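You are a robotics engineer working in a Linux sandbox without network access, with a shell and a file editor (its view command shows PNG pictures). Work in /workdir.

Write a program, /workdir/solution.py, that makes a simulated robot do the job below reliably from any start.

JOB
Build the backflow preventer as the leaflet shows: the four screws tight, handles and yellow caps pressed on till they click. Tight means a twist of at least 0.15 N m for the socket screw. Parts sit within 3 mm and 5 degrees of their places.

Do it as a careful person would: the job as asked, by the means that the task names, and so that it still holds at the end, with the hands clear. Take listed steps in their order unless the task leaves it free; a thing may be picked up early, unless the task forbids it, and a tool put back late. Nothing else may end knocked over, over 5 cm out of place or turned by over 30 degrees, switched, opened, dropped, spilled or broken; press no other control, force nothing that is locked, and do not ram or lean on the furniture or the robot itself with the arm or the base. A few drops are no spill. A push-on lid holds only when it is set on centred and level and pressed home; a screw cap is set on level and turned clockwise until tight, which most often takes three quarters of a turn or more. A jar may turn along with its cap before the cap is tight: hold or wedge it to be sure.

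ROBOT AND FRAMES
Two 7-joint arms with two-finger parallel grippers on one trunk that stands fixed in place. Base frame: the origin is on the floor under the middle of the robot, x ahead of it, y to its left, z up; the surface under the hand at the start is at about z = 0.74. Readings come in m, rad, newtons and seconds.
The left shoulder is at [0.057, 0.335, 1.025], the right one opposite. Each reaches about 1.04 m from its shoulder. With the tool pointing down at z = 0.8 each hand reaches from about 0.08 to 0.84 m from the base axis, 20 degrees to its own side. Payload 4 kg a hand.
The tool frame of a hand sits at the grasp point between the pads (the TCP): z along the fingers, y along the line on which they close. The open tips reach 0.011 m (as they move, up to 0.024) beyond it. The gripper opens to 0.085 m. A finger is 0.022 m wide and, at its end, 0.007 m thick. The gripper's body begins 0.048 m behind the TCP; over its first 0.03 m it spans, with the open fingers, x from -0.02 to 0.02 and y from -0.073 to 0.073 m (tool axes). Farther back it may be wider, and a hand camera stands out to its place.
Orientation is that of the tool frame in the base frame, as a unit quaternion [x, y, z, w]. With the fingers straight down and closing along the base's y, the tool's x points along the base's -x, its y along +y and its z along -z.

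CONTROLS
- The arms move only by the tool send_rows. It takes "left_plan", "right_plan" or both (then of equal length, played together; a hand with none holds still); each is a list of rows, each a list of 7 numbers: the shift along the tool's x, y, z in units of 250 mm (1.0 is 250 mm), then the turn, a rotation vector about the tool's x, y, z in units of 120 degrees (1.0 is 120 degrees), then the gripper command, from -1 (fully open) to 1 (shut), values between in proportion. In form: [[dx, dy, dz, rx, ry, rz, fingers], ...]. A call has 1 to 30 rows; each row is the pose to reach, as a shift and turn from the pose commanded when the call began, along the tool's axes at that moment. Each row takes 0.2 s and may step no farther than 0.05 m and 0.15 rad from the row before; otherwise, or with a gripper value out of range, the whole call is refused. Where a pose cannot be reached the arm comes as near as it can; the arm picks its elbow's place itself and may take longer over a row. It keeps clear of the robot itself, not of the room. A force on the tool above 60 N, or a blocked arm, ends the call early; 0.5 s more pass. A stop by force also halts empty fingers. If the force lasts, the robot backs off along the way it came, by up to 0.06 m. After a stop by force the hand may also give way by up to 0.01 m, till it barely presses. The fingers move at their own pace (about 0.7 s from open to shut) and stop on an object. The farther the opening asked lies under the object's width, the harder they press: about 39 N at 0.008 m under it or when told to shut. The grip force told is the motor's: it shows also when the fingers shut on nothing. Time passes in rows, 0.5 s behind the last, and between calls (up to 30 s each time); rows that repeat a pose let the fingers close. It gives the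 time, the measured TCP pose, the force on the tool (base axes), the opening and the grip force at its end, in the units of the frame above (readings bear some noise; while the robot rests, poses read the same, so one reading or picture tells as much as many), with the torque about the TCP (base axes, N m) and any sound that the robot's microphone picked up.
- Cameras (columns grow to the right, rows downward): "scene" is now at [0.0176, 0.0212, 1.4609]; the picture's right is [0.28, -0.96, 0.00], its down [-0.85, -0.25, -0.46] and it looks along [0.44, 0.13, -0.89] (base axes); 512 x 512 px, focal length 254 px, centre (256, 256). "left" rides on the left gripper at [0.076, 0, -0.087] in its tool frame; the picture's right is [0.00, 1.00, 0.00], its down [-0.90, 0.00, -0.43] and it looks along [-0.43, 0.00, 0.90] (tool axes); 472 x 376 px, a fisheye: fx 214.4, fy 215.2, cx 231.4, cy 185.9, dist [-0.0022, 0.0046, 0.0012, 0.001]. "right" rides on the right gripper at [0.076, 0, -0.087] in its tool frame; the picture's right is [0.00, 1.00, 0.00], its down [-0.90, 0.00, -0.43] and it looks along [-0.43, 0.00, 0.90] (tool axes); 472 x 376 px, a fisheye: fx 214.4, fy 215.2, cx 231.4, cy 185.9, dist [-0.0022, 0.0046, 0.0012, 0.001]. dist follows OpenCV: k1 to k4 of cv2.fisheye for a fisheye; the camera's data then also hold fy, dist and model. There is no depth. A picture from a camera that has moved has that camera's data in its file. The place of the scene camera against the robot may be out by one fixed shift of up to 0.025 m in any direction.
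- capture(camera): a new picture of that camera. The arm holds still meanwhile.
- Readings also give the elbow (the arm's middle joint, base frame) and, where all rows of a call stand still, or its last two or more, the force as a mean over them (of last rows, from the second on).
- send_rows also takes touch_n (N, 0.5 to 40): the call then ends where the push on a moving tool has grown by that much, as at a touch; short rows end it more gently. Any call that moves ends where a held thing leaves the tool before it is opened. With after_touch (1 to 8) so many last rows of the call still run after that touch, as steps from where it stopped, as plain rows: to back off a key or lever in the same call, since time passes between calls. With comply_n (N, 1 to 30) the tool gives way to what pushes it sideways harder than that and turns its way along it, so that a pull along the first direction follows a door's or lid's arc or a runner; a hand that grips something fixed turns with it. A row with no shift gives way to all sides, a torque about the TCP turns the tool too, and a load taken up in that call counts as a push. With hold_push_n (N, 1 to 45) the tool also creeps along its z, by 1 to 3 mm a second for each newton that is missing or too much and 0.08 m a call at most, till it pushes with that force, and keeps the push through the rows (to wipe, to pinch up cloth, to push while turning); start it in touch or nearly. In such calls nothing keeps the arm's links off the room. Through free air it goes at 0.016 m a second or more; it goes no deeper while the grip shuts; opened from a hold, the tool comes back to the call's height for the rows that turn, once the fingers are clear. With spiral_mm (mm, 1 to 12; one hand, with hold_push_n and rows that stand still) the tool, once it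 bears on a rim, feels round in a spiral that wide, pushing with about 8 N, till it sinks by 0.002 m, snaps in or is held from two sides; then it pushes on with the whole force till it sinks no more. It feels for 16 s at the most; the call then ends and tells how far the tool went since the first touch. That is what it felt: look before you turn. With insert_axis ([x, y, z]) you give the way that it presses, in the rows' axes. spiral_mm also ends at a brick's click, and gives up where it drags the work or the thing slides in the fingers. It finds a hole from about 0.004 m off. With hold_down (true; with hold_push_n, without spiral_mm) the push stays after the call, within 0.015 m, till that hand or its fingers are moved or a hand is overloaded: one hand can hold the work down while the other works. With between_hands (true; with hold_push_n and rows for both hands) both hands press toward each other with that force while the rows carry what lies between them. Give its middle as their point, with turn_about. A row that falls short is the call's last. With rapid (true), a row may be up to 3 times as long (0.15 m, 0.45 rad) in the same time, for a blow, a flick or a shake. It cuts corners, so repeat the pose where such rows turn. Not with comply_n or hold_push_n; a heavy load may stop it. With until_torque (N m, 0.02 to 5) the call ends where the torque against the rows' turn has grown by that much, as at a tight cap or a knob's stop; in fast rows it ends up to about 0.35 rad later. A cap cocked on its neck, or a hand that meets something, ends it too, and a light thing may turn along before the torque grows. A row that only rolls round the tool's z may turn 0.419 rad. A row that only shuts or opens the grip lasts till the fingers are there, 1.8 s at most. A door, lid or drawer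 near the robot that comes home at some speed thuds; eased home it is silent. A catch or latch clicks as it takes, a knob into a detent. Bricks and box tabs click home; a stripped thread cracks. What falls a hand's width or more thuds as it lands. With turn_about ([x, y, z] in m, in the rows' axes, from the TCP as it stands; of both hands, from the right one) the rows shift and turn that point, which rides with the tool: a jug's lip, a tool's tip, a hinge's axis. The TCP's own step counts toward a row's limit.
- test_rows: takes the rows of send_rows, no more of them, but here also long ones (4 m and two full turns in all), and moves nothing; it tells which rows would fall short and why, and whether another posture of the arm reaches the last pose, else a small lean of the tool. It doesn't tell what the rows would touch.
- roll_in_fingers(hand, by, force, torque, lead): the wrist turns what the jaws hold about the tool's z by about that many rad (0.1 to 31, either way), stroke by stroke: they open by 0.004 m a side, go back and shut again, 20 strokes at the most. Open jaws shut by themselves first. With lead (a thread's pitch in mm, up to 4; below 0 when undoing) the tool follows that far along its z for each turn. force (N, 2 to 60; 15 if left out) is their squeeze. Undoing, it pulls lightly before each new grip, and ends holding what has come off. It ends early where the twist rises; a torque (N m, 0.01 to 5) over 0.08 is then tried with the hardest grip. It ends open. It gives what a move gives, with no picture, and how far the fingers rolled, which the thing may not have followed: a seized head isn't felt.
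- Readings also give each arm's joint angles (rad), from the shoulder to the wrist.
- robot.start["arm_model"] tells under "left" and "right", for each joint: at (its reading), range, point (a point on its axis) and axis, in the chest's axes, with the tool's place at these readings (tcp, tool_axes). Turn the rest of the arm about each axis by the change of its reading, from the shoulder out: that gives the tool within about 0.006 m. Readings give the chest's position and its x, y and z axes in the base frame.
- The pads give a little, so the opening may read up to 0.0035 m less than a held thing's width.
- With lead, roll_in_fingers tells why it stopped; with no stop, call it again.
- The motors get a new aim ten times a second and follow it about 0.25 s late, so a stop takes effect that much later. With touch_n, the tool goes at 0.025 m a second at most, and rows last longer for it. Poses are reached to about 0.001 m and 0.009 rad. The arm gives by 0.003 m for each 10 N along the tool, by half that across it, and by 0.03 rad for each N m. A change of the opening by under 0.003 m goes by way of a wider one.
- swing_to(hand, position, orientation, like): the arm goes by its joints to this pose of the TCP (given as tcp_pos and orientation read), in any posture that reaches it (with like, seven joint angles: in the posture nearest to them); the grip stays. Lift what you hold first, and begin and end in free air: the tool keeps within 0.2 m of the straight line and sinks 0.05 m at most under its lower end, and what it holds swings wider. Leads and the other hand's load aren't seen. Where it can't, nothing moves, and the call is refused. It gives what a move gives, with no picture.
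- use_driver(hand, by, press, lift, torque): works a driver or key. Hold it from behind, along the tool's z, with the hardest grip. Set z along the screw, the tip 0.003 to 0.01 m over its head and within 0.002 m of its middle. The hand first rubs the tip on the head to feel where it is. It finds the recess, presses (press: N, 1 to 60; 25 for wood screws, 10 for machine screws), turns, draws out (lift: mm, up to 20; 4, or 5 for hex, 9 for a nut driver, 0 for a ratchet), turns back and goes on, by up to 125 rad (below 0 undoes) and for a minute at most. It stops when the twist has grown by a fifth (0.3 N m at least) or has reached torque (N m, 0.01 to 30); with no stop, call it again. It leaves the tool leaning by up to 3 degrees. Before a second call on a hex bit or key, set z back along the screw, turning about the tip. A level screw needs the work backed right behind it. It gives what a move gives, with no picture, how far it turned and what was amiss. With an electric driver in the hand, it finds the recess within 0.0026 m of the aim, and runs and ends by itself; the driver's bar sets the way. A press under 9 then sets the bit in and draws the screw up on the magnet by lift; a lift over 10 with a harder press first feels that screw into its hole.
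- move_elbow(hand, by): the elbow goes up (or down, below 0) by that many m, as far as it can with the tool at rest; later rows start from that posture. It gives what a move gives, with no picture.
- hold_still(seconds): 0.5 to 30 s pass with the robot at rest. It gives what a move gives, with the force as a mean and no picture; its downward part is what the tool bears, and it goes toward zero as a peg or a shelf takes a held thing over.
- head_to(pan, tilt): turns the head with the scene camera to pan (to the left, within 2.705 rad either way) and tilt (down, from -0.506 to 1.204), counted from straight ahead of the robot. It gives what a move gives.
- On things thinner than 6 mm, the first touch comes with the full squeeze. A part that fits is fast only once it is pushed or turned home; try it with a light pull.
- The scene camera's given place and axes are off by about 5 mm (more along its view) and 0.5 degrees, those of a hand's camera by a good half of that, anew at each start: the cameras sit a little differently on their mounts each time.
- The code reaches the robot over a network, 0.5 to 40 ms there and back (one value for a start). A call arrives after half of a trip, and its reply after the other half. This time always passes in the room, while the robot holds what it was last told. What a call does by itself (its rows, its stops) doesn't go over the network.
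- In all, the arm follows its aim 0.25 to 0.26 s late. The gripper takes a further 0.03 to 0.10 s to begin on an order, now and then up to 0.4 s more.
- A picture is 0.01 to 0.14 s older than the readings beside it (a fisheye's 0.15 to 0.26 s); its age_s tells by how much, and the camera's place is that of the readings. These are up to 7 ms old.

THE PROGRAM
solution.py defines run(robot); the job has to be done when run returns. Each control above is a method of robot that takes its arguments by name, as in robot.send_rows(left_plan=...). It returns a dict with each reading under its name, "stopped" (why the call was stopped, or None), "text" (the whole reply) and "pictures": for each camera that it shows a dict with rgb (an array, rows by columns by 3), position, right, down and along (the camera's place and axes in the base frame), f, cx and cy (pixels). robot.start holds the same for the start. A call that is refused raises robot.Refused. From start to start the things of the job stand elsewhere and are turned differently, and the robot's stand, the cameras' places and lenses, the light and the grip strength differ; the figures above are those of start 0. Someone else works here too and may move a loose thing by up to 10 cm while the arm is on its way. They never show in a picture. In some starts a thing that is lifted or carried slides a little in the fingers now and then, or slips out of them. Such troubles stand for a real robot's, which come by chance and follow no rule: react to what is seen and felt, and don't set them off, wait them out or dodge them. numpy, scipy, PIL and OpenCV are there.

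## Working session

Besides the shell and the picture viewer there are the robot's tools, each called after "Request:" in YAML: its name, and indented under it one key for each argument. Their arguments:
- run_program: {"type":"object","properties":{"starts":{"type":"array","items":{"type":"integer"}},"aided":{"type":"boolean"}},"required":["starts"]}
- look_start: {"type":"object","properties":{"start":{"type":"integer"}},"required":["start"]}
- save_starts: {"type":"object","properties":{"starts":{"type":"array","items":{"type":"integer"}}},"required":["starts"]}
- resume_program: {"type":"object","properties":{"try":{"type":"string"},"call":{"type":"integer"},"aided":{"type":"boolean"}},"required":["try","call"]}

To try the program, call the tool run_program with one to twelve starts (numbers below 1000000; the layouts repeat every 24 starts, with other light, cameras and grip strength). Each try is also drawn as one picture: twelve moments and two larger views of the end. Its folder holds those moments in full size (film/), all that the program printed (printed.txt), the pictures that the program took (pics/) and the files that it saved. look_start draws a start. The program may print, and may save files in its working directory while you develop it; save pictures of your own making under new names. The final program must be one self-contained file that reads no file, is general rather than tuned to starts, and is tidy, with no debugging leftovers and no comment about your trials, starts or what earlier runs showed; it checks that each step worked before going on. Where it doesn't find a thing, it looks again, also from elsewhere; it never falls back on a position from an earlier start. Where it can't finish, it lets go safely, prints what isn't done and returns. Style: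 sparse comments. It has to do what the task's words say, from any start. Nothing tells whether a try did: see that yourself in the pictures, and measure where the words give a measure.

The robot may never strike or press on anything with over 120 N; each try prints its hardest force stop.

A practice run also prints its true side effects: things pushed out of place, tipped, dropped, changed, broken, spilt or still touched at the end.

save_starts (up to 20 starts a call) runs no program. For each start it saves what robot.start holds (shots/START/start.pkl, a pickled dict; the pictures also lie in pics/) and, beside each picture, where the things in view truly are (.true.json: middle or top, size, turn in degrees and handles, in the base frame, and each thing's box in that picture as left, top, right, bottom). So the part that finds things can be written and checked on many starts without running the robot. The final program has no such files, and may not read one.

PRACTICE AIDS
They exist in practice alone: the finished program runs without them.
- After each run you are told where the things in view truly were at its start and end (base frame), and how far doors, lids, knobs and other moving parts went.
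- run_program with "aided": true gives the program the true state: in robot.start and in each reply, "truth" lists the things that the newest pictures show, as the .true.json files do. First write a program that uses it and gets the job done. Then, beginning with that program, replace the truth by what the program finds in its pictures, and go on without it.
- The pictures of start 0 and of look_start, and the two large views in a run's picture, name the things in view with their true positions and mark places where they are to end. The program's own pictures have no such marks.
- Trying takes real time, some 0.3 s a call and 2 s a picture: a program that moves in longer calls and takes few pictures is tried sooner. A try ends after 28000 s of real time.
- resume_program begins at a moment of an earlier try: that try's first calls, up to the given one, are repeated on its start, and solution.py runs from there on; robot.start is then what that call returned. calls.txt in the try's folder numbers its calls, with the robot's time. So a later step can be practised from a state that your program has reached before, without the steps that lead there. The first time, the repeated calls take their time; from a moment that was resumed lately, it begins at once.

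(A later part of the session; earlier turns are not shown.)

```bash
cd /workdir && cat src/a_geometry.py src/b_models.py src/d_arm.py
```

```text
"""Builds the backflow preventer. Lengths are in mm, angles in rad, forces in N."""
import math
from collections import defaultdict
from contextlib import suppress
from copy import copy
from dataclasses import dataclass, replace
from functools import cached_property, lru_cache, partial
from itertools import product, zip_longest

import cv2
import numpy as np
from scipy import ndimage
from scipy.optimize import least_squares, linear_sum_assignment
from scipy.spatial import ConvexHull, KDTree
from scipy.spatial.transform import Rotation

PI = math.pi
UP = np.array([0.0, 0.0, 1.0])
TABLE = 740.0
FLANGE_HEIGHT = 60.0
LEAFLET_LEAN = 0.61


class Failed(Exception):
    """A step did not work."""


class Lost(Failed):
    """A part is nowhere to be seen."""


# ---------------------------------------------------------------- frames

def frame(position=(0, 0, 0), axes=np.eye(3)):
    pose = np.eye(4)
    pose[:3, :3], pose[:3, 3] = axes, position
    return pose


def spin(x=0.0, y=0.0, z=0.0):
    return frame(axes=Rotation.from_rotvec([x, y, z]).as_matrix())


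def at(x=0.0, y=0.0, z=0.0, yaw=0.0):
    c, s = math.cos(yaw), math.sin(yaw)
    return np.array([[c, -s, 0, x], [s, c, 0, y], [0, 0, 1, z], [0, 0, 0, 1.0]])


def inverse(pose):
    return frame(-pose[:3, 3] @ pose[:3, :3], pose[:3, :3].T)


def apply(pose, points):
    return np.asarray(points, float) @ pose[:3, :3].T + pose[:3, 3]


def shifted(pose, by):
    return frame(pose[:3, 3] + by, pose[:3, :3])


def turned(pose, point, turn):
    """The pose turned about a point, by a rotation vector in the base's axes."""
    return frame(point) @ spin(*turn) @ frame(-point) @ pose


def wrapped(angle):
    return (angle + PI) % (2 * PI) - PI


def heading(pose):
    return math.atan2(-pose[0, 1], pose[1, 1])


def lean(pose):
    """The angle between the pose's z and the vertical."""
    return math.acos(min(abs(pose[2, 2]), 1))


def angle_between(a, b):
    return math.acos(np.clip((np.sum(a[:3, :3] * b[:3, :3]) - 1) / 2, -1, 1))


def distance(a, b):
    return float(np.linalg.norm(a[:3, 3] - b[:3, 3]))


# ---------------------------------------------------------------- shapes

def disc(radius, low, high, x=0, y=0):
    return x, y, radius, radius, radius, low, high


def slab(half_x, half_y, low, high, x=0, y=0, corner=0):
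    return x, y, half_x, half_y, corner, low, high


def rim(x, y, half_x, half_y, corner, z, step):
    """Points and tangents along a level rectangle with rounded corners."""
    points, tangents = [], []
    for k, (sx, sy) in enumerate(((1, 1), (-1, 1), (-1, -1), (1, -1))):
        centre = np.array([x + sx * (half_x - corner), y + sy * (half_y - corner), z])
        count = math.ceil(corner * PI / 2 / step)
        for a in (k + (np.arange(count) + 0.5) / max(count, 1)) * PI / 2:
            points.append(centre + corner * np.array([math.cos(a), math.sin(a), 0]))
            tangents.append([-math.sin(a), math.cos(a), 0])
        a, length = (k + 1) * PI / 2, 2 * ((half_x, half_y)[k % 2] - corner)
        out, along = np.array([math.cos(a), math.sin(a), 0]), np.array([-math.sin(a), math.cos(a), 0])
        count = math.ceil(length / step)
        for s in (np.arange(count) + 0.5) / max(count, 1) * length:
            points.append(centre + corner * out + s * along)
            tangents.append(along)
    return np.array(points), np.array(tangents)


class Shape:
    """A union of upright prisms. Holes are circles (x, y, radius, z) on their faces."""

    def __init__(self, prisms, holes=(), step=2.0):
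        self.prisms, self.holes, self.step = np.array(prisms, float), list(holes), step
        self._widths = {}

    def signed_distance(self, points):
        x, y, half_x, half_y, corner, low, high = self.prisms.T
        dx = np.abs(points[..., :1] - x) - half_x + corner
        dy = np.abs(points[..., 1:2] - y) - half_y + corner
        side = np.hypot(np.maximum(dx, 0), np.maximum(dy, 0)) + np.minimum(np.maximum(dx, dy), 0) - corner
        end = np.maximum(low - points[..., 2:], points[..., 2:] - high)
        return (np.hypot(np.maximum(side, 0), np.maximum(end, 0)) + np.minimum(np.maximum(side, end), 0)).min(-1)

    def clearance(self, points):
        """The signed distance, with the holes drilled through."""
        return np.max([self.signed_distance(points)]
                      + [radius - np.hypot(*(points[:, :2] - (x, y)).T) for x, y, radius, _ in self.holes], 0)

    def may_be_near(self, columns, limit):
        """A quick test of points, given as columns, against the shape's width at their height."""
        x, y, half_x, half_y, _, low, high = self.prisms.T
        base = low.min() - limit - 2
        if limit not in self._widths:
            levels = np.arange(base, high.max() + limit + 4)[:, None]
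            there = (levels > low - limit - 1) & (levels < high + limit)
            self._widths[limit] = [((np.abs(middle) + half + limit) * there).max(1).astype(np.float32)
                                   for middle, half in ((x, half_x), (y, half_y))]
        wide, deep = (widths.take((columns[2] - base).astype(int), mode="clip") for widths in self._widths[limit])
        return (np.abs(columns[0]) < wide) & (np.abs(columns[1]) < deep)

    def hides(self, points, eye):
        """Which points the shape covers as seen from eye."""
        rays = eye - points
        rays /= np.linalg.norm(rays, axis=1, keepdims=True)
        reach = 1.2 * 1.28 ** np.arange(19)
        return (self.signed_distance(points[:, None] + reach[:, None] * rays[:, None]) < -0.05).any(1)

    @cached_property
    def rims(self):
        return ([rim(*p[:5], z, self.step) for p in self.prisms for z in p[5:]]
                + [rim(x, y, r, r, r, z, self.step) for x, y, r, z in self.holes])

    @cached_property
    def hull(self):
        points = self.surface(8)
        return points[ConvexHull(points).vertices]

    def lowest(self, pose):
        return (self.hull @ pose[2, :3]).min() + pose[2, 3]

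    def outline(self, eye):
        """Points and tangents of the edges that show from eye."""
        pieces = list(self.rims)
        for x, y, half_x, half_y, radius, low, high in self.prisms:
            way, feet = eye[:2] - (x, y), []
            if half_x == half_y == radius < np.linalg.norm(way):
                angles = math.atan2(way[1], way[0]) + np.array([-1, 1]) * math.acos(radius / np.linalg.norm(way))
                feet = [(x + radius * math.cos(a), y + radius * math.sin(a), 0) for a in angles]
            elif not radius:
                feet = [(x + a * half_x, y + b * half_y, 0) for a, b in product((-1, 1), repeat=2)]
            z = np.arange(low + 1, high - 0.5, self.step)
            pieces += [(foot + z[:, None] * UP, np.tile(UP, (len(z), 1))) for foot in feet]
        points, tangents = (np.vstack(p) for p in zip(*pieces))
        seen = (self.signed_distance(points) > -0.05) & ~self.hides(points, eye)
        return points[seen], tangents[seen]

    def surface(self, step=3.0):
        rings = []
        for x, y, half_x, half_y, corner, low, high in self.prisms:
            ring = rim(x, y, half_x, half_y, corner, 0, step)[0]
            ring = np.vstack([ring, [(x + a * half_x, y + b * half_y, 0) for a in (-1, 1) for b in (-1, 1)
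                                     if not corner] or ring[:1]])
            rings += [ring + z * UP for z in np.linspace(low, high, 2 + int((high - low) / step / 1.5))]
            for share in np.arange(0, 1, 2 * step / min(half_x, half_y)):
                rings.append((ring[::2] - (x, y, 0)) * share + (x, y, high))
        points = np.vstack(rings)
        return points[self.signed_distance(points) > -0.5]


BORES = [(0, -21), (0, 21)]
SCREW_HOLES = [(-18, 58), (18, -58), (18, 58), (-18, -58)]
STEMS = [(0, -130), (0, 130)]
COCKS = [(0, -90), (0, 90), (-50, 0)]


def plate_holes(radius, z, places):
    return [(x, y, radius, z) for x, y in places]


FLANGE = Shape([slab(28, 69, -0.1, 0, corner=9)], plate_holes(15.7, 0, BORES) + plate_holes(4, 0, SCREW_HOLES), 3)
BODY = Shape([slab(28, 69, -10, 0, corner=9), slab(22, 43, -60, -10), slab(14, 185, -47, -17),
              slab(14, 7, -37, -23, x=-36), disc(6.5, -38, -12, -50, 0)]
             + [disc(8.5, -17, -4, x, y) for x, y in COCKS] + [disc(5, -4, 7, x, y) for x, y in COCKS]
             + [p for _, y in STEMS for p in (slab(18, 27, -50, -14, y=y), disc(9, -14, -4, y=y),
                                              slab(4, 4, -4, 7, y=y), slab(18, 8, -60, -14, y=y * 1.28),
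                                              slab(31, 8, -60, -55, y=y * 1.28))], FLANGE.holes)
SEAT = Shape([disc(15.5, 0, 19.5)], [(0, 0, 9, 19.5), (0, 0, 9, 0), (0, 0, 15.5, 3.5), (0, 0, 15.5, 16)])
POPPET = Shape([disc(7.6, 0, 12.4), disc(13, 12.4, 15.2), disc(7.4, 15.2, 31.8)])
GASKET = Shape([slab(27.9, 69, 0, 3.2, corner=9.5)],
               plate_holes(16, 3.2, BORES) + plate_holes(4.8, 3.2, SCREW_HOLES), 3)
COVER = Shape([slab(28, 69, 0, 7, corner=9)] + [disc(8.7, 6, 13.3, x, y) for x, y in SCREW_HOLES]
              + [disc(19.2, 6, 31, x, y) for x, y in BORES], plate_holes(4.8, 13.3, SCREW_HOLES), 3)
SCREW = Shape([disc(4, 0, 25.3), disc(6.5, 25.3, 33)], [(0, 0, 3.3, 33)], 1.5)
HANDLE = Shape([disc(9, 0, 18.3), slab(3.4, 26.4, 2.3, 16.5)], [(0, 0, 4.6, 0), (0, 0, 9, 11.7)])
CAP = Shape([disc(7.3, 0, 13), disc(8, 13, 15.6)], [(0, 0, 5.3, 0)], 1.5)
KEY_IN_BLOCK = Shape([slab(45, 27, 0, 42), disc(3.3, 42, 94), disc(7, 94, 115), slab(48, 7.5, 114.5, 121.5)], step=3)
KEY_PLACE = at(z=10)
KEY_BAR, BAR_ON_KEY = Shape([disc(8, -47, 47)]), at(z=108) @ spin(y=PI / 2)
BODY_POINTS = BODY.surface()


# ---------------------------------------------------------------- arms

UPPER_ARM, FOREARM, WRIST = 420.8, 314.5, 309.6
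CAMERA = np.array([76.3, 0.0, -86.6])
TCP_IN_CAMERA = np.array([0.0, 31.6, 111.0])
OPEN = 85.0
TURN_UNIT = math.radians(120)


def tool(position, yaw, tilt=0.0):
    """A hand pose with a level closing line. At yaw 0 the camera is on the robot's side; tilt lowers it."""
    return at(*position, yaw) @ spin(y=PI - tilt)


def fingertip(gap):
    """How far the fingers reach beyond the TCP."""
    return float(np.interp(gap, (0, 15, 31, 44, 56, 70, 85), (23.9, 24.1, 23.4, 21.9, 19.6, 16, 11)))


def jaws(gap):
    tip, half = fingertip(gap), gap / 2
    prisms = [slab(20, 38, -80, -48)]
    for side in (-1, 1):
        prisms += [slab(11, 3.5, tip - 40, tip, y=side * (half + 3.5)),
                   slab(11, 6.4, tip - 40, tip - 7, y=side * (half + 6.4)),
                   slab(12.5, 11, tip - 44, tip - 39, y=side * (half + 11)),
                   slab(14, 15, tip - 48, tip - 43, y=side * (half + 15)),
                   slab(14, 17.5, tip - 56, tip - 47, y=side * (half + 17.5)),
                   slab(19.5, 9, -60, tip - 55, y=side * (half * 0.6 + 10)),
                   slab(14, 13, -100, tip - 56, y=side * (half * 0.45 + 44))]
    return prisms


@lru_cache(maxsize=None)
def hand_shape(gap):
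    return Shape(jaws(gap) + [disc(40, -160, -78), disc(48, -360, -160), slab(30, 15, -135, -83, x=67),
                              slab(14, 22, -122, -83, x=-43), slab(15, 44, -170, -140, x=63)])


def hand_view(picture, pose, gap, mount):
    """The camera is placed from the tool's reading, so that both hands see in one frame."""
    axes = np.array([picture[k] for k in ("right", "down", "along")]).T
    view = View(dict(picture, position=(pose[:3, 3] - axes @ TCP_IN_CAMERA) / 1000), mount)
    return view.without([(Shape(jaws(gap)), pose)])


def between(start, end, step=40.0, turn=None, turn_step=0.13):
    """Poses from start (left out) to end, turning about the vertical by turn, else the short way round."""
    turn = wrapped(heading(end) - heading(start)) if turn is None else turn
    rest = Rotation.from_matrix((inverse(start) @ at(yaw=-turn) @ end)[:3, :3]).as_rotvec()
    count = max(1, math.ceil(distance(start, end) / step), math.ceil(math.hypot(turn, *rest) / turn_step))
    return [frame(start[:3, 3] + s * (end - start)[:3, 3], (at(yaw=s * turn) @ start @ spin(*s * rest))[:3, :3])
            for s in np.arange(1, count + 1) / count]


@dataclass
class Load:
    part: object
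    held: np.ndarray    # its pose in the hand
    width: float


class Arm:
    def __init__(self, robot, side):
        self.robot, self.side, self.sign = robot, side, 1 if side == "left" else -1
        points = robot.start["arm_model"][side]["point"]
        self.shoulder = 1000 * (np.array([*points[0][:2], points[1][2]]) + robot.start["chest position"])
        self.mount = np.zeros(6)
        self.command, self.load, self.heard = -1.0, None, ""
        self.read(robot.start)

    def read(self, reply):
        self.reply = reply  #D
        self.stopped = reply["stopped"]
        self.heard += str(reply.get("heard", ""))
        self.pose = frame(1000 * np.array(reply[self.side + "_tcp_pos"]),
                          Rotation.from_quat(reply[self.side + "_orientation"]).as_matrix())
        self.gap = 1000 * reply[self.side + "_finger_gap"]
        self.elbow = 1000 * np.array(reply[self.side + "_elbow"])
        self.force = np.array(reply.get(self.side + "_mean force", reply[self.side + "_ft_force"]))
        self.torque = np.array(reply[self.side + "_ft_torque"])

    def call(self, control, **arguments):
        try:
            self.read(control(**arguments))
        except self.robot.Refused as refusal:
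            raise Failed(f"the robot refused a move: {refusal}") from None
        if self.load and (self.gap < self.load.width - 4.5 or "left the tool" in (self.stopped or "")):
            load, self.load = self.load, None
            self.fingers(load.width + 7)
            raise Failed(f"the {load.part.kind.name} slipped out of the fingers")

    def look(self):
        picture = self.robot.capture(camera=self.side)["pictures"][self.side]
        return hand_view(picture, self.pose, self.gap, self.mount)

    def contact(self):
        """Points just outside the hand where it bears on something, as the force and torque tell."""
        force = np.linalg.norm(self.force)
        steps = np.arange(-300, 100, 2)[:, None] * self.force / force
        line = self.pose[:3, 3] + 1000 * np.cross(self.force, self.torque) / force ** 2 + steps
        gaps = hand_shape(round(self.gap)).signed_distance(apply(inverse(self.pose), line))
        first = np.argmax(gaps <= max(gaps.min(), 0) + 0.5)
        return line[max(first - 4, 0):first + 1]

    def ring(self, pose):
        """The wrist as seen from the shoulder, and the level distances at which it may be."""
        wrist = pose[:3, 3] - WRIST * pose[:3, 2] - self.shoulder
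        return wrist, max(255, 135 + 0.75 * wrist[2]), math.sqrt(max(724 ** 2 - wrist[2] ** 2, 0))

    def spare_reach(self, pose):
        wrist, near, far = self.ring(pose)
        return min(math.hypot(*wrist[:2]) - near, far - math.hypot(*wrist[:2]))

    def pulled_in(self, pose):
        wrist, near, far = self.ring(pose)
        level = math.hypot(*wrist[:2])
        return shifted(pose, wrist * (1, 1, 0) * (np.clip(level, near + 0.1, far - 0.1) / level - 1))

    def top_elbow(self, pose):
        wrist = self.ring(pose)[0]
        span = np.linalg.norm(wrist)
        along = (UPPER_ARM ** 2 - FOREARM ** 2 + span ** 2) / (2 * span)
        up = UP - wrist * wrist[2] / span ** 2
        return wrist * along / span + up / np.linalg.norm(up) * math.sqrt(max(UPPER_ARM ** 2 - along ** 2, 0))

    def spare_turn(self, pose):
        """How far the wrist's joints are from their stops when the elbow is up."""
        forearm = (self.ring(pose)[0] - self.top_elbow(pose)) @ pose[:3, :3] / FOREARM
        bend = math.acos(np.clip(forearm[2], -1, 1))
        return min(abs(math.atan2(forearm[1], -forearm[0])), 3 * (2.04 - bend), 2 * bend)

    def rows(self, poses):
        steps = [inverse(self.pose) @ pose for pose in poses]
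        return [[*(step[:3, 3] / 250), *(Rotation.from_matrix(step[:3, :3]).as_rotvec() / TURN_UNIT)]
                for step in steps]

    def send(self, rows, **options):
        plan = [[*map(float, row), self.command][:7] for row in rows]
        self.call(self.robot.send_rows, **{self.side + "_plan": plan}, **options)

    def follow(self, poses, settle=2, **options):
        """Goes through the poses; any stop that was not asked for is a failure."""
        poses = [p for a, b in zip([self.pose] + poses, poses) for p in between(a, b, 46, turn_step=0.14)]
        setbacks = 0
        while poses:
            some, poses = between(self.pose, poses[0], 48, turn_step=0.145) + poses[1:20], poses[20:]
            self.send(self.rows(some + some[-1:] * (0 if poses else settle)), **options)
            if "left the tool" in (self.stopped or ""):
                poses = some[min(range(len(some)), key=lambda k: distance(some[k], self.pose)):] + poses
            elif self.stopped and options:
                return
            elif self.stopped:
                raise Failed(f"the {self.side} arm was stopped: {self.stopped}")
            elif distance(self.pose, some[-1]) > 12 or angle_between(self.pose, some[-1]) > 0.06:
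                poses.insert(0, some[-1])
            else:
                continue
            setbacks += 1
            if setbacks > 2 or np.linalg.norm(self.force) > 8:
                raise Failed(f"the {self.side} arm fell short")

    def move(self, pose, step=40.0, **options):
        self.follow(between(self.pose, pose, step), **options)

    def touch_down(self, pose, step):
        """Moves toward the pose until the tool has met something twice at the same place."""
        for attempt in range(5):
            start = self.pose
            self.move(pose, step, touch_n=4, settle=0)
            if not self.stopped or attempt and distance(start, self.pose) < 1:
                return

    def align(self, pose, point=(0, 0, 0), tolerance=0.35):
        """Brings a point that rides with the tool exactly to where pose puts it."""
        for attempt in range(7):
            if np.linalg.norm(self.force) > 8:
                raise Failed(f"something is in the {self.side} hand's way")
            error = apply(pose, point) - apply(self.pose, point)
            if math.hypot(*error[:2]) < tolerance + 0.03 * attempt and abs(error[2]) < 0.8 \
                    and angle_between(self.pose, pose) < 0.012:
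                return
            aim = pose if angle_between(self.pose, pose) > 0.006 else self.pose
            self.move(shifted(aim, apply(self.pose, point) - apply(aim, point) + error * (0.7 if attempt else 1)),
                      settle=0)

    def across(self, goal, step=40.0):
        """The direct way to goal within reach, turning the way round that suits the wrist."""
        short = wrapped(heading(goal) - heading(self.pose))
        ways = [[self.pulled_in(pose) for pose in between(self.pose, goal, step, turn)]
                for turn in (short, short - math.copysign(2 * PI, short))]
        return max(ways, key=lambda way: min(0.45, *map(self.spare_turn, way)))

    def glide(self, goal):
        self.follow(self.across(self.pulled_in(goal)))
        self.raise_elbow()

    def level(self, height, step=12.0, settle=0):
        """Up or down to this height, as straight as the reach allows."""
        goal = shifted(self.pose, (height - self.pose[2, 3]) * UP)
        self.follow([self.pulled_in(pose) for pose in between(self.pose, goal, step)], settle)

    def aim_fingers(self, gap):
        self.command = float(np.clip(1 - 2 * gap / OPEN, -1, 1))

    def fingers(self, gap):
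        self.aim_fingers(gap)
        self.send([[0] * 6])

    def roll(self, angle, **options):
        count = math.ceil(abs(angle) / 0.4)
        self.send([[0, 0, 0, 0, 0, s * angle / TURN_UNIT] for s in np.arange(1, count + 1) / count], **options)

    def ratchet(self, count, stroke, lead):
        """Shuts the fingers, rolls clockwise, opens them as they were and rolls back, count times."""
        rows, shares = [], np.linspace(0, 1, 5)
        for k in range(count):
            rows += [[0, 0, (k + s) * lead / 250, 0, 0, s * stroke / TURN_UNIT, 1] for s in shares]
            rows += [[0, 0, (k + 1) * lead / 250, 0, 0, s * stroke / TURN_UNIT] for s in shares[::-1]]
        self.send(rows)

    def relax(self):
        """Gives way until the tool bears next to nothing."""
        for _ in range(3):
            self.call(self.robot.hold_still, seconds=0.5)
            if np.linalg.norm(self.force) < 2.5:
                return
            self.send(self.rows([shifted(self.pose, self.force * (0.15, 0.15, 0.3))]))

    def swing(self, pose, joints):
        self.call(self.robot.swing_to, hand=self.side, position=(pose[:3, 3] / 1000).tolist(), like=joints,
                  orientation=Rotation.from_matrix(pose[:3, :3]).as_quat().tolist())

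    def raise_elbow(self):
        missing = self.shoulder[2] + self.top_elbow(self.pose)[2] - self.elbow[2]
        if missing > 12:
            self.call(self.robot.move_elbow, hand=self.side, by=float(missing - 2) / 1000)

    def azimuth(self, point):
        return math.atan2(point[1] - self.shoulder[1], point[0] - self.shoulder[0])

    def rest_pose(self):
        return tool((400, 580 * self.sign, 1000), PI + 0.63 * self.sign)

    def unfold(self):
        """From any posture in free air to the rest pose, with the elbow up."""
        self.swing(self.rest_pose(), [-0.63, 0.32, 0, 1.55, 0, 1.27, 0])
```

```bash
cd /workdir && cat src/c_vision.py src/f_planning.py
```

```text
# ---------------------------------------------------------------- pictures

class View:
    """A picture with its camera. The mount holds the camera's error: shift, then turn."""

    def __init__(self, picture, mount=np.zeros(6)):
        left, _, right = np.linalg.svd(np.array([picture[k] for k in ("right", "down", "along")]).T)
        self.given = frame(1000 * np.array(picture["position"]), left @ right)
        self.rgb = np.asarray(picture["rgb"], np.float32)
        self.focal = np.array([picture["f"], picture.get("fy", picture["f"])])
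        self.centre = np.array([picture["cx"], picture["cy"]])
        self.fisheye = picture["dist"] if picture.get("model") == "fisheye" else None
        self.mount, self.blockers = mount, []
        self.free = self.inside(np.dstack(np.indices(self.rgb.shape[:2])[::-1])).astype(np.float32)

    def camera(self, mount=None):
        mount = self.mount if mount is None else mount
        return self.given @ shifted(spin(*mount[3:]), mount[:3])

    @property
    def eye(self):
        return self.camera()[:3, 3]

    def project(self, points, mount=None):
        q = apply(inverse(self.camera(mount)), points)
        if self.fisheye is None:
            scale = 1 / np.maximum(q[..., 2], 1)
        else:
            radius = np.maximum(np.hypot(q[..., 0], q[..., 1]), 1e-9)
            angle = np.arctan2(radius, q[..., 2])
            scale = angle * np.polyval([*self.fisheye[::-1], 1], angle ** 2) / radius
        return q[..., :2] * scale[..., None] * self.focal + self.centre

    def inside(self, pixels):
        height, width = self.rgb.shape[:2]
        within = (np.abs(pixels - (width / 2, height / 2)) < (width / 2 - 4, height / 2 - 4)).all(-1)
        return within & ((self.fisheye is None) | (np.linalg.norm(pixels - self.centre, axis=-1) < 225))

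    def shows(self, point):
        return bool(self.sample(self.project(point[None]), self.free)[0] > 0.5)

    @cached_property
    def white(self):
        """The colour of the table: the median of the greyish pixels."""
        pixels = self.rgb[::3, ::3][self.free[::3, ::3] > 0]
        return np.median(pixels[np.ptp(pixels, axis=1) <= 0.35 * pixels.max(1)], 0)

    @cached_property
    def field(self):
        field = edge_field(self.rgb)
        return np.dstack([field.real, field.imag]).astype(np.float32)

    def without(self, things):
        """The same picture without what these shapes cover at their poses."""
        covered = np.zeros(self.free.shape, np.uint8)
        for shape, pose in things:
            for prism in shape.prisms:
                levels = np.linspace(prism[5], prism[6], 2 + int((prism[6] - prism[5]) / 2))
                for polygon in self.project(apply(pose, rim(*prism[:5], 0, 3)[0] + levels[:, None, None] * UP)):
                    cv2.fillPoly(covered, [polygon.round().astype(np.int32)], 1)
        view = copy(self)
        view.free, view.blockers = self.free * (1 - cv2.dilate(covered, np.ones((3, 3)))), self.blockers + things
        return view

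    def sample(self, pixels, image=None):
        pixels = pixels.astype(np.float32)
        if pixels.ndim == 2:
            return self.sample(pixels[None], image)[0]
        return cv2.remap(self.rgb if image is None else image, pixels[..., 0], pixels[..., 1], cv2.INTER_CUBIC)

    def flatten(self, grid):
        """The picture on the points of grid, and where it shows them."""
        pixels = self.project(grid)
        return self.sample(pixels), self.sample(pixels, self.free) > 0.9

    def outline(self, shape, pose, others=()):
        """The edges of the placed shape that this picture can show, in the shape's own frame."""
        eye = self.eye
        points, tangents = shape.outline(apply(inverse(pose), eye))
        world = apply(pose, points)
        seen = self.inside(self.project(world))
        for other, place in [*self.blockers, *others]:
            back = inverse(place)
            seen[seen] = ~other.hides(apply(back, world[seen]), apply(back, eye))
        return points[seen], tangents[seen]

    def trace(self, pose, points, tangents):
        pixels = self.project(apply(pose, points))
        along = self.project(apply(pose, points + 0.1 * tangents)) - pixels
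        return pixels, along / np.maximum(np.linalg.norm(along, axis=-1, keepdims=True), 1e-9)

    def agreement(self, pixels, along):
        """From -1 to 1: whether the picture has an edge at these pixels that runs this way."""
        field = self.sample(pixels, self.field)
        return field[..., 0] * (along[..., 1] ** 2 - along[..., 0] ** 2) - 2 * field[..., 1] * along.prod(-1)

    def edges(self, pose, points, tangents, reach):
        """For each point: the edge found across it within reach px, its normal and a weight."""
        pixels, along = self.trace(pose, points, tangents)
        normal = along[:, ::-1] * (1, -1)
        way = np.arange(-reach - 1.5, reach + 1.51, 0.25)
        across = pixels[:, None] + way[:, None] * normal[:, None]
        profile = sum(self.sample(across + side * along[:, None]) for side in (-0.8, 0, 0.8)) / 3
        slope = 4 * np.linalg.norm(ndimage.gaussian_filter1d(profile, 2.0, axis=1, order=1), axis=2)
        peak = np.zeros(slope.shape, bool)
        peak[:, 6:-6] = (slope[:, 6:-6] >= slope[:, 5:-7]) & (slope[:, 6:-6] > slope[:, 7:-5])
        best = np.argmax(peak * np.sqrt(slope) * np.exp(-0.5 * (way / reach) ** 2), 1).clip(1, len(way) - 2)
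        before, top, after = (slope[np.arange(len(best)), best + k] for k in (-1, 0, 1))
        offset = way[best] + 0.25 * np.clip(0.5 * (before - after) / np.minimum(before - 2 * top + after, -1e-6), -1, 1)
        weight = peak.any(1) * (top > 5) * np.minimum(top / 25, 1)
        return pixels + offset[:, None] * normal, normal, weight


def plane(pose, half_x, half_y, step):
    """A grid of points in the xy plane of pose; rows run along y."""
    x, y = np.meshgrid(np.arange(-half_x, half_x + 0.01, step), np.arange(-half_y, half_y + 0.01, step))
    return apply(pose, np.dstack([x, y, 0 * x]))


def edge_field(image, blur=0.8):
    """Edge direction as a doubled angle, of length up to one whatever the contrast."""
    image = np.log(np.maximum(image, 0) + 25)
    slope = (ndimage.gaussian_filter(image, (blur, blur, 0), (0, 1, 0))
             + 1j * ndimage.gaussian_filter(image, (blur, blur, 0), (1, 0, 0)))
    return (slope ** 2).sum(2) / ((np.abs(slope) ** 2).sum(2) + (0.05 / blur) ** 2)


def stencil(points, values, step):
    half = int(np.abs(points[:, :2]).max() / step) + 2
    kernel = np.zeros((2 * half + 1, 2 * half + 1), complex)
    column, row = np.round(points[:, :2] / step).astype(int).T + half
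    np.add.at(kernel, (row, column), values / len(points))
    return kernel


def edge_match(field, points, tangents, step):
    """How well level edges, centred on each cell in turn, agree with a flattened edge field."""
    kernel = stencil(points, -(tangents[:, 0] + 1j * tangents[:, 1]) ** 2, step)
    return sum(cv2.filter2D(part(field).astype(np.float32), -1, part(kernel).astype(np.float32),
                            borderType=cv2.BORDER_CONSTANT) for part in (np.real, np.imag))


def fit(views, shape, place, spread, reaches, others=(), mount=None):
    """Finds the numbers for which the shape at place(numbers) lies on the edges in the views.

    spread says how far from zero each may be; with mount, the last six correct the camera."""
    scale = np.diag(np.array(spread, float))[:, np.flatnonzero(spread)]
    scaled = np.zeros(scale.shape[1])
    for reach in reaches:
        pose = place(scale @ scaled)
        found = []
        for view in views:
            points, tangents = view.outline(shape, pose, others)
            if len(points):
                found.append((view, points, *view.edges(pose, points, tangents, reach)))

        def errors(trial):
            moved = place(scale @ trial)
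            camera = None if mount is None else (scale @ trial)[-6:]
            return np.concatenate([weight * ((view.project(apply(moved, points), camera) - edge) * normal).sum(1)
                                   for view, points, edge, normal, weight in found] + [0.3 * trial])

        scaled = least_squares(errors, scaled, loss="cauchy", f_scale=max(0.3, reach / 5), max_nfev=8).x
        if mount is not None:
            mount[:] = (scale @ scaled)[-6:]
    return scale @ scaled


# ---------------------------------------------------------------- planning

LOOK_BACK = 50.0


class Surroundings:
    """What to keep clear of near a place: the table, known things, clutter, and the unseen room above clutter."""

    def __init__(self, table, clouds, centre, failures):
        self.failures = [pose for pose in failures if np.linalg.norm(pose[:3, 3] - centre) < 80]
        clouds = [cloud[np.linalg.norm(cloud[:, :2] - centre[:2], axis=1) < 220] for cloud in clouds]
        self.table, self.cloud = table, np.vstack(clouds).T.astype(np.float32, order="C")
        self.group = np.repeat(range(len(clouds)), [len(cloud) for cloud in clouds])

    def clearances(self, shape, pose, limit=7.0):
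        back = inverse(pose).astype(np.float32)
        local = back[:3, :3] @ self.cloud + back[:3, 3:]
        near = np.flatnonzero(shape.may_be_near(local, limit))
        gaps = shape.signed_distance(local[:, near].T)
        return [gaps[self.group[near] == group].min(initial=limit) for group in range(3)]

    def cost(self, shape, poses):
        worst = 0
        for pose in poses:
            known, clutter, unseen = self.clearances(shape, pose)
            if known < 0.5 or shape.lowest(pose) < self.table + 0.6:
                return math.inf
            worst = max(worst, (7 - known) ** 2 / 8 + 2 / known - 2 / 7 + min((7 - clutter) ** 2 / 12, 15)
                        + min((7 - unseen) / 4, 3))
        return worst + 6 * sum(distance(poses[0], failure) < 12 and angle_between(poses[0], failure) < 0.5
                               for failure in self.failures)


@dataclass
class Option:
    cost: float = math.inf
    arm: Arm = None
    grasp: np.ndarray = None
    width: float = 0.0
    margin: float = 0.0
    leave: np.ndarray = None
    release: np.ndarray = None


def cheapest(options):
    return min(options, key=lambda option: option.cost, default=Option())


def lean_cost(pose):
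    if pose[2, 2] > -0.35 or abs(pose[2, 1]) > 0.52:
        return math.inf
    return 5 * max(lean(pose) - 0.75, 0) + 6 * abs(pose[2, 1])


def setting_cost(kind, grip, stance):
    """The least cost of holding a part in this stance on a bare table."""
    poses = [stance @ turn @ grip.pose for turn in kind.turns]
    return min((lean_cost(pose) for pose in poses if hand_shape(grip.width).lowest(pose) > 0.6), default=math.inf)


@lru_cache(maxsize=None)
def righting_grips(kind, fall):
    """The best grips for standing up a part from one of its stances."""
    costs = {grip: grip.cost + sum(setting_cost(kind, grip, kind.stances[k][0]) for k in (0, fall))
             for grip in kind.side_grips}
    return [grip for grip in sorted(costs, key=costs.get)[:12] if costs[grip] < math.inf]


def posture_cost(arm, poses):
    reach = min(map(arm.spare_reach, poses))
    turn = min(map(arm.spare_turn, poses)) if reach > 0 else 0
    if turn < 0.55:
        return math.inf
    twist = abs(wrapped(heading(poses[0]) - arm.azimuth(poses[0][:3, 3]) - PI))
    return 4 * max(1.1 - turn, 0) + max(20 - reach, 0) / 10 + 0.3 * twist + lean_cost(poses[0])


def best_of_each(arms, kind, pose, grips, way_from, rate):
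    """For each arm and grip, the best option over all turns of the hand about the part at pose."""
    best = defaultdict(Option)
    for grip, turn in product(grips, kind.turns):
        grasp = pose @ turn @ grip.pose
        if lean_cost(grasp) == math.inf or hand_shape(grip.width).lowest(grasp) < TABLE:
            continue
        way = way_from(grasp)
        costs = {arm: posture_cost(arm, way[:2]) for arm in arms}
        if any(cost < best[arm, grip].cost for arm, cost in costs.items()):
            option = rate(way, grip.width)
            for arm, cost in costs.items():
                best[arm, grip] = cheapest([best[arm, grip], replace(option, cost=option.cost + cost, arm=arm)])
    return best


def way_out(grasp):
    """A grasp, the pose from which the hand looks at it, and others that it passes on leaving."""
    back = [grasp @ at(z=-step) for step in (0, LOOK_BACK, 12, 28)]
    return back + [shifted(back[1], height * UP) for height in (30, 60)]


def grasps(arms, part, built, surroundings, grips, margins=(14,)):
    large = [(shape, pose) for shape, pose in built if shape in (BODY, COVER)]

    def leaving(way):
        return min(0.3 * surroundings.cost(part.kind.shape, [pose @ inverse(way[0]) @ part.pose for pose in way[1:]]), 20)

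    def rate(way, width):
        cost, margin = min((surroundings.cost(hand_shape(width + m), way) + (14 - m) / 3, m) for m in margins)
        if cost == math.inf:
            return Option()
        unseen, carrying = 8 * hidden(part.spots, apply(way[1], CAMERA), large), leaving(way)
        if carrying > 1:
            upward = [shifted(way[0], height * UP) for height in (0, 60, 12, 28, 90)]
            if leaving(upward) < carrying - 0.5:
                way, carrying = upward, leaving(upward)
        cost = max(cost, surroundings.cost(hand_shape(width), way if cost or carrying else way[:1]))
        return Option(cost + unseen + carrying, None, way[0], width, margin, way[1])

    return best_of_each(arms, part.kind, part.pose, grips, way_out, rate)


def way_down(kind, release):
    return [shifted(release, lift * UP) for lift in (0, kind.hover + 8, 70)]


def releases(arms, kind, place, surroundings, grips):
    return best_of_each(arms, kind, place, grips, lambda pose: way_down(kind, pose),
                        lambda way, width: Option(surroundings.cost(hand_shape(width + 7), way), grasp=way[0]))


def combine(picks, puts, current, care=1.0):
    return cheapest(replace(pick, release=puts[arm, grip].grasp,
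                            cost=pick.cost + puts[arm, grip].cost + care * grip.cost + (arm is not current))
                    for (arm, grip), pick in picks.items())


def best_grips(picks, count, extra=lambda grip: 0):
    costs = defaultdict(lambda: math.inf)
    for (_, grip), pick in picks.items():
        if pick.cost < math.inf:
            costs[grip] = min(costs[grip], pick.cost + grip.cost + extra(grip))
    return [grip for grip in sorted(costs, key=costs.get)[:count] if costs[grip] < math.inf]


def best_view(arms, part, turn, built, surroundings, current):
    """A pose from which the hand's camera sees the part closely, turned so far from the easiest way."""
    options = []
    for arm, tilt, back in product(arms, (0.35, 0.15, 0, -0.3, -0.6), (45, 80, 140)):
        pose = tool(part.top, arm.azimuth(part.top) + PI + turn, tilt) @ at(z=-back)
        cost = posture_cost(arm, [pose]) + back / 25 + 6 * (0.35 - tilt) + 8 * (arm is not current)
        if cost < cheapest(options).cost:
            cost += surroundings.cost(hand_shape(OPEN), [shifted(pose, lift * UP) for lift in (-10, 0, 40)])
            options.append(Option(cost + 5 * hidden(part.spots, apply(pose, CAMERA), built), arm, pose))
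    return cheapest(options)


def best_drag(arms, part, surroundings):
    """How to draw a part out of a corner with a fingertip's lower edge on its top, far enough back not to tip it."""
    shape, radius = part.kind.shape, part.kind.shape.prisms[0, 2]
    bore = max([r for _, _, r, z in shape.holes if r > 5 and apply(part.pose, z * UP)[2] > part.top[2] - 1], default=-1)
    ways = []
    for angle in np.arange(24) * PI / 12:
        shift = 33 * np.array([math.cos(angle), math.sin(angle), 0])
        if all(surroundings.clearances(shape, shifted(part.pose, s * shift))[0] > 0.5 for s in (0.2, 0.4, 0.7)):
            ways.append(((30 - min(surroundings.clearances(shape, shifted(part.pose, shift), 30))) / 6, shift))
    costs, shifts = zip(*sorted(ways, key=lambda way: way[0])[:8]) if ways else ((), np.zeros((0, 3)))
    offsets, trials = np.linspace(-0.7, 0.7, 5) * radius, []
    for side, yaw, x, y in product((0, -1, 1), np.arange(24) * PI / 12, offsets, offsets):
        edge = apply(at(yaw=yaw), [(x, y + along, 0) for along in np.linspace(-1, 1, 15) * (3 if side else 6.5)])
        edge = edge[(bore + 1 < np.linalg.norm(edge, axis=1)) & (np.linalg.norm(edge, axis=1) < radius - 1)]
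        if len(edge) >= 5:
            behind = -edge @ np.transpose(shifts) / 33
            footing = (behind + np.sqrt(radius ** 2 + behind ** 2 - (edge ** 2).sum(1)[:, None])).max(0)
            risks = costs + 2 * np.maximum(0.75 * (part.top[2] - surroundings.table) - footing, 0)
            trials += [(risks[k] + 3 * tilt + abs(side), tilt, side, at(*part.top, yaw) @ at(x, y), shifts[k])
                       for k in np.argsort(risks)[:2] for tilt in (0.5, 0.8, 0.97, 1.12)]
    best = Option()
    for risk, tilt, side, spot, shift in sorted(trials, key=lambda trial: trial[0]):
        if risk > best.cost:
            break
        gap = 64 * abs(side)
        press = spot @ tool((0, side * (gap / 2 + 3.5), 0), 0, -tilt) @ at(11, 0, -fingertip(gap))
        way = [shifted(press, s * shift) for s in (0, 0.3, 0.6, 1)]
        cost = risk + surroundings.cost(hand_shape(gap), way + way_out(press)[1:])
        if cost < best.cost:
            best = cheapest([best] + [Option(cost + posture_cost(arm, way + way_out(press)[1:2]), arm, press, gap,
                                             release=way[-1]) for arm in arms])
    return best
```

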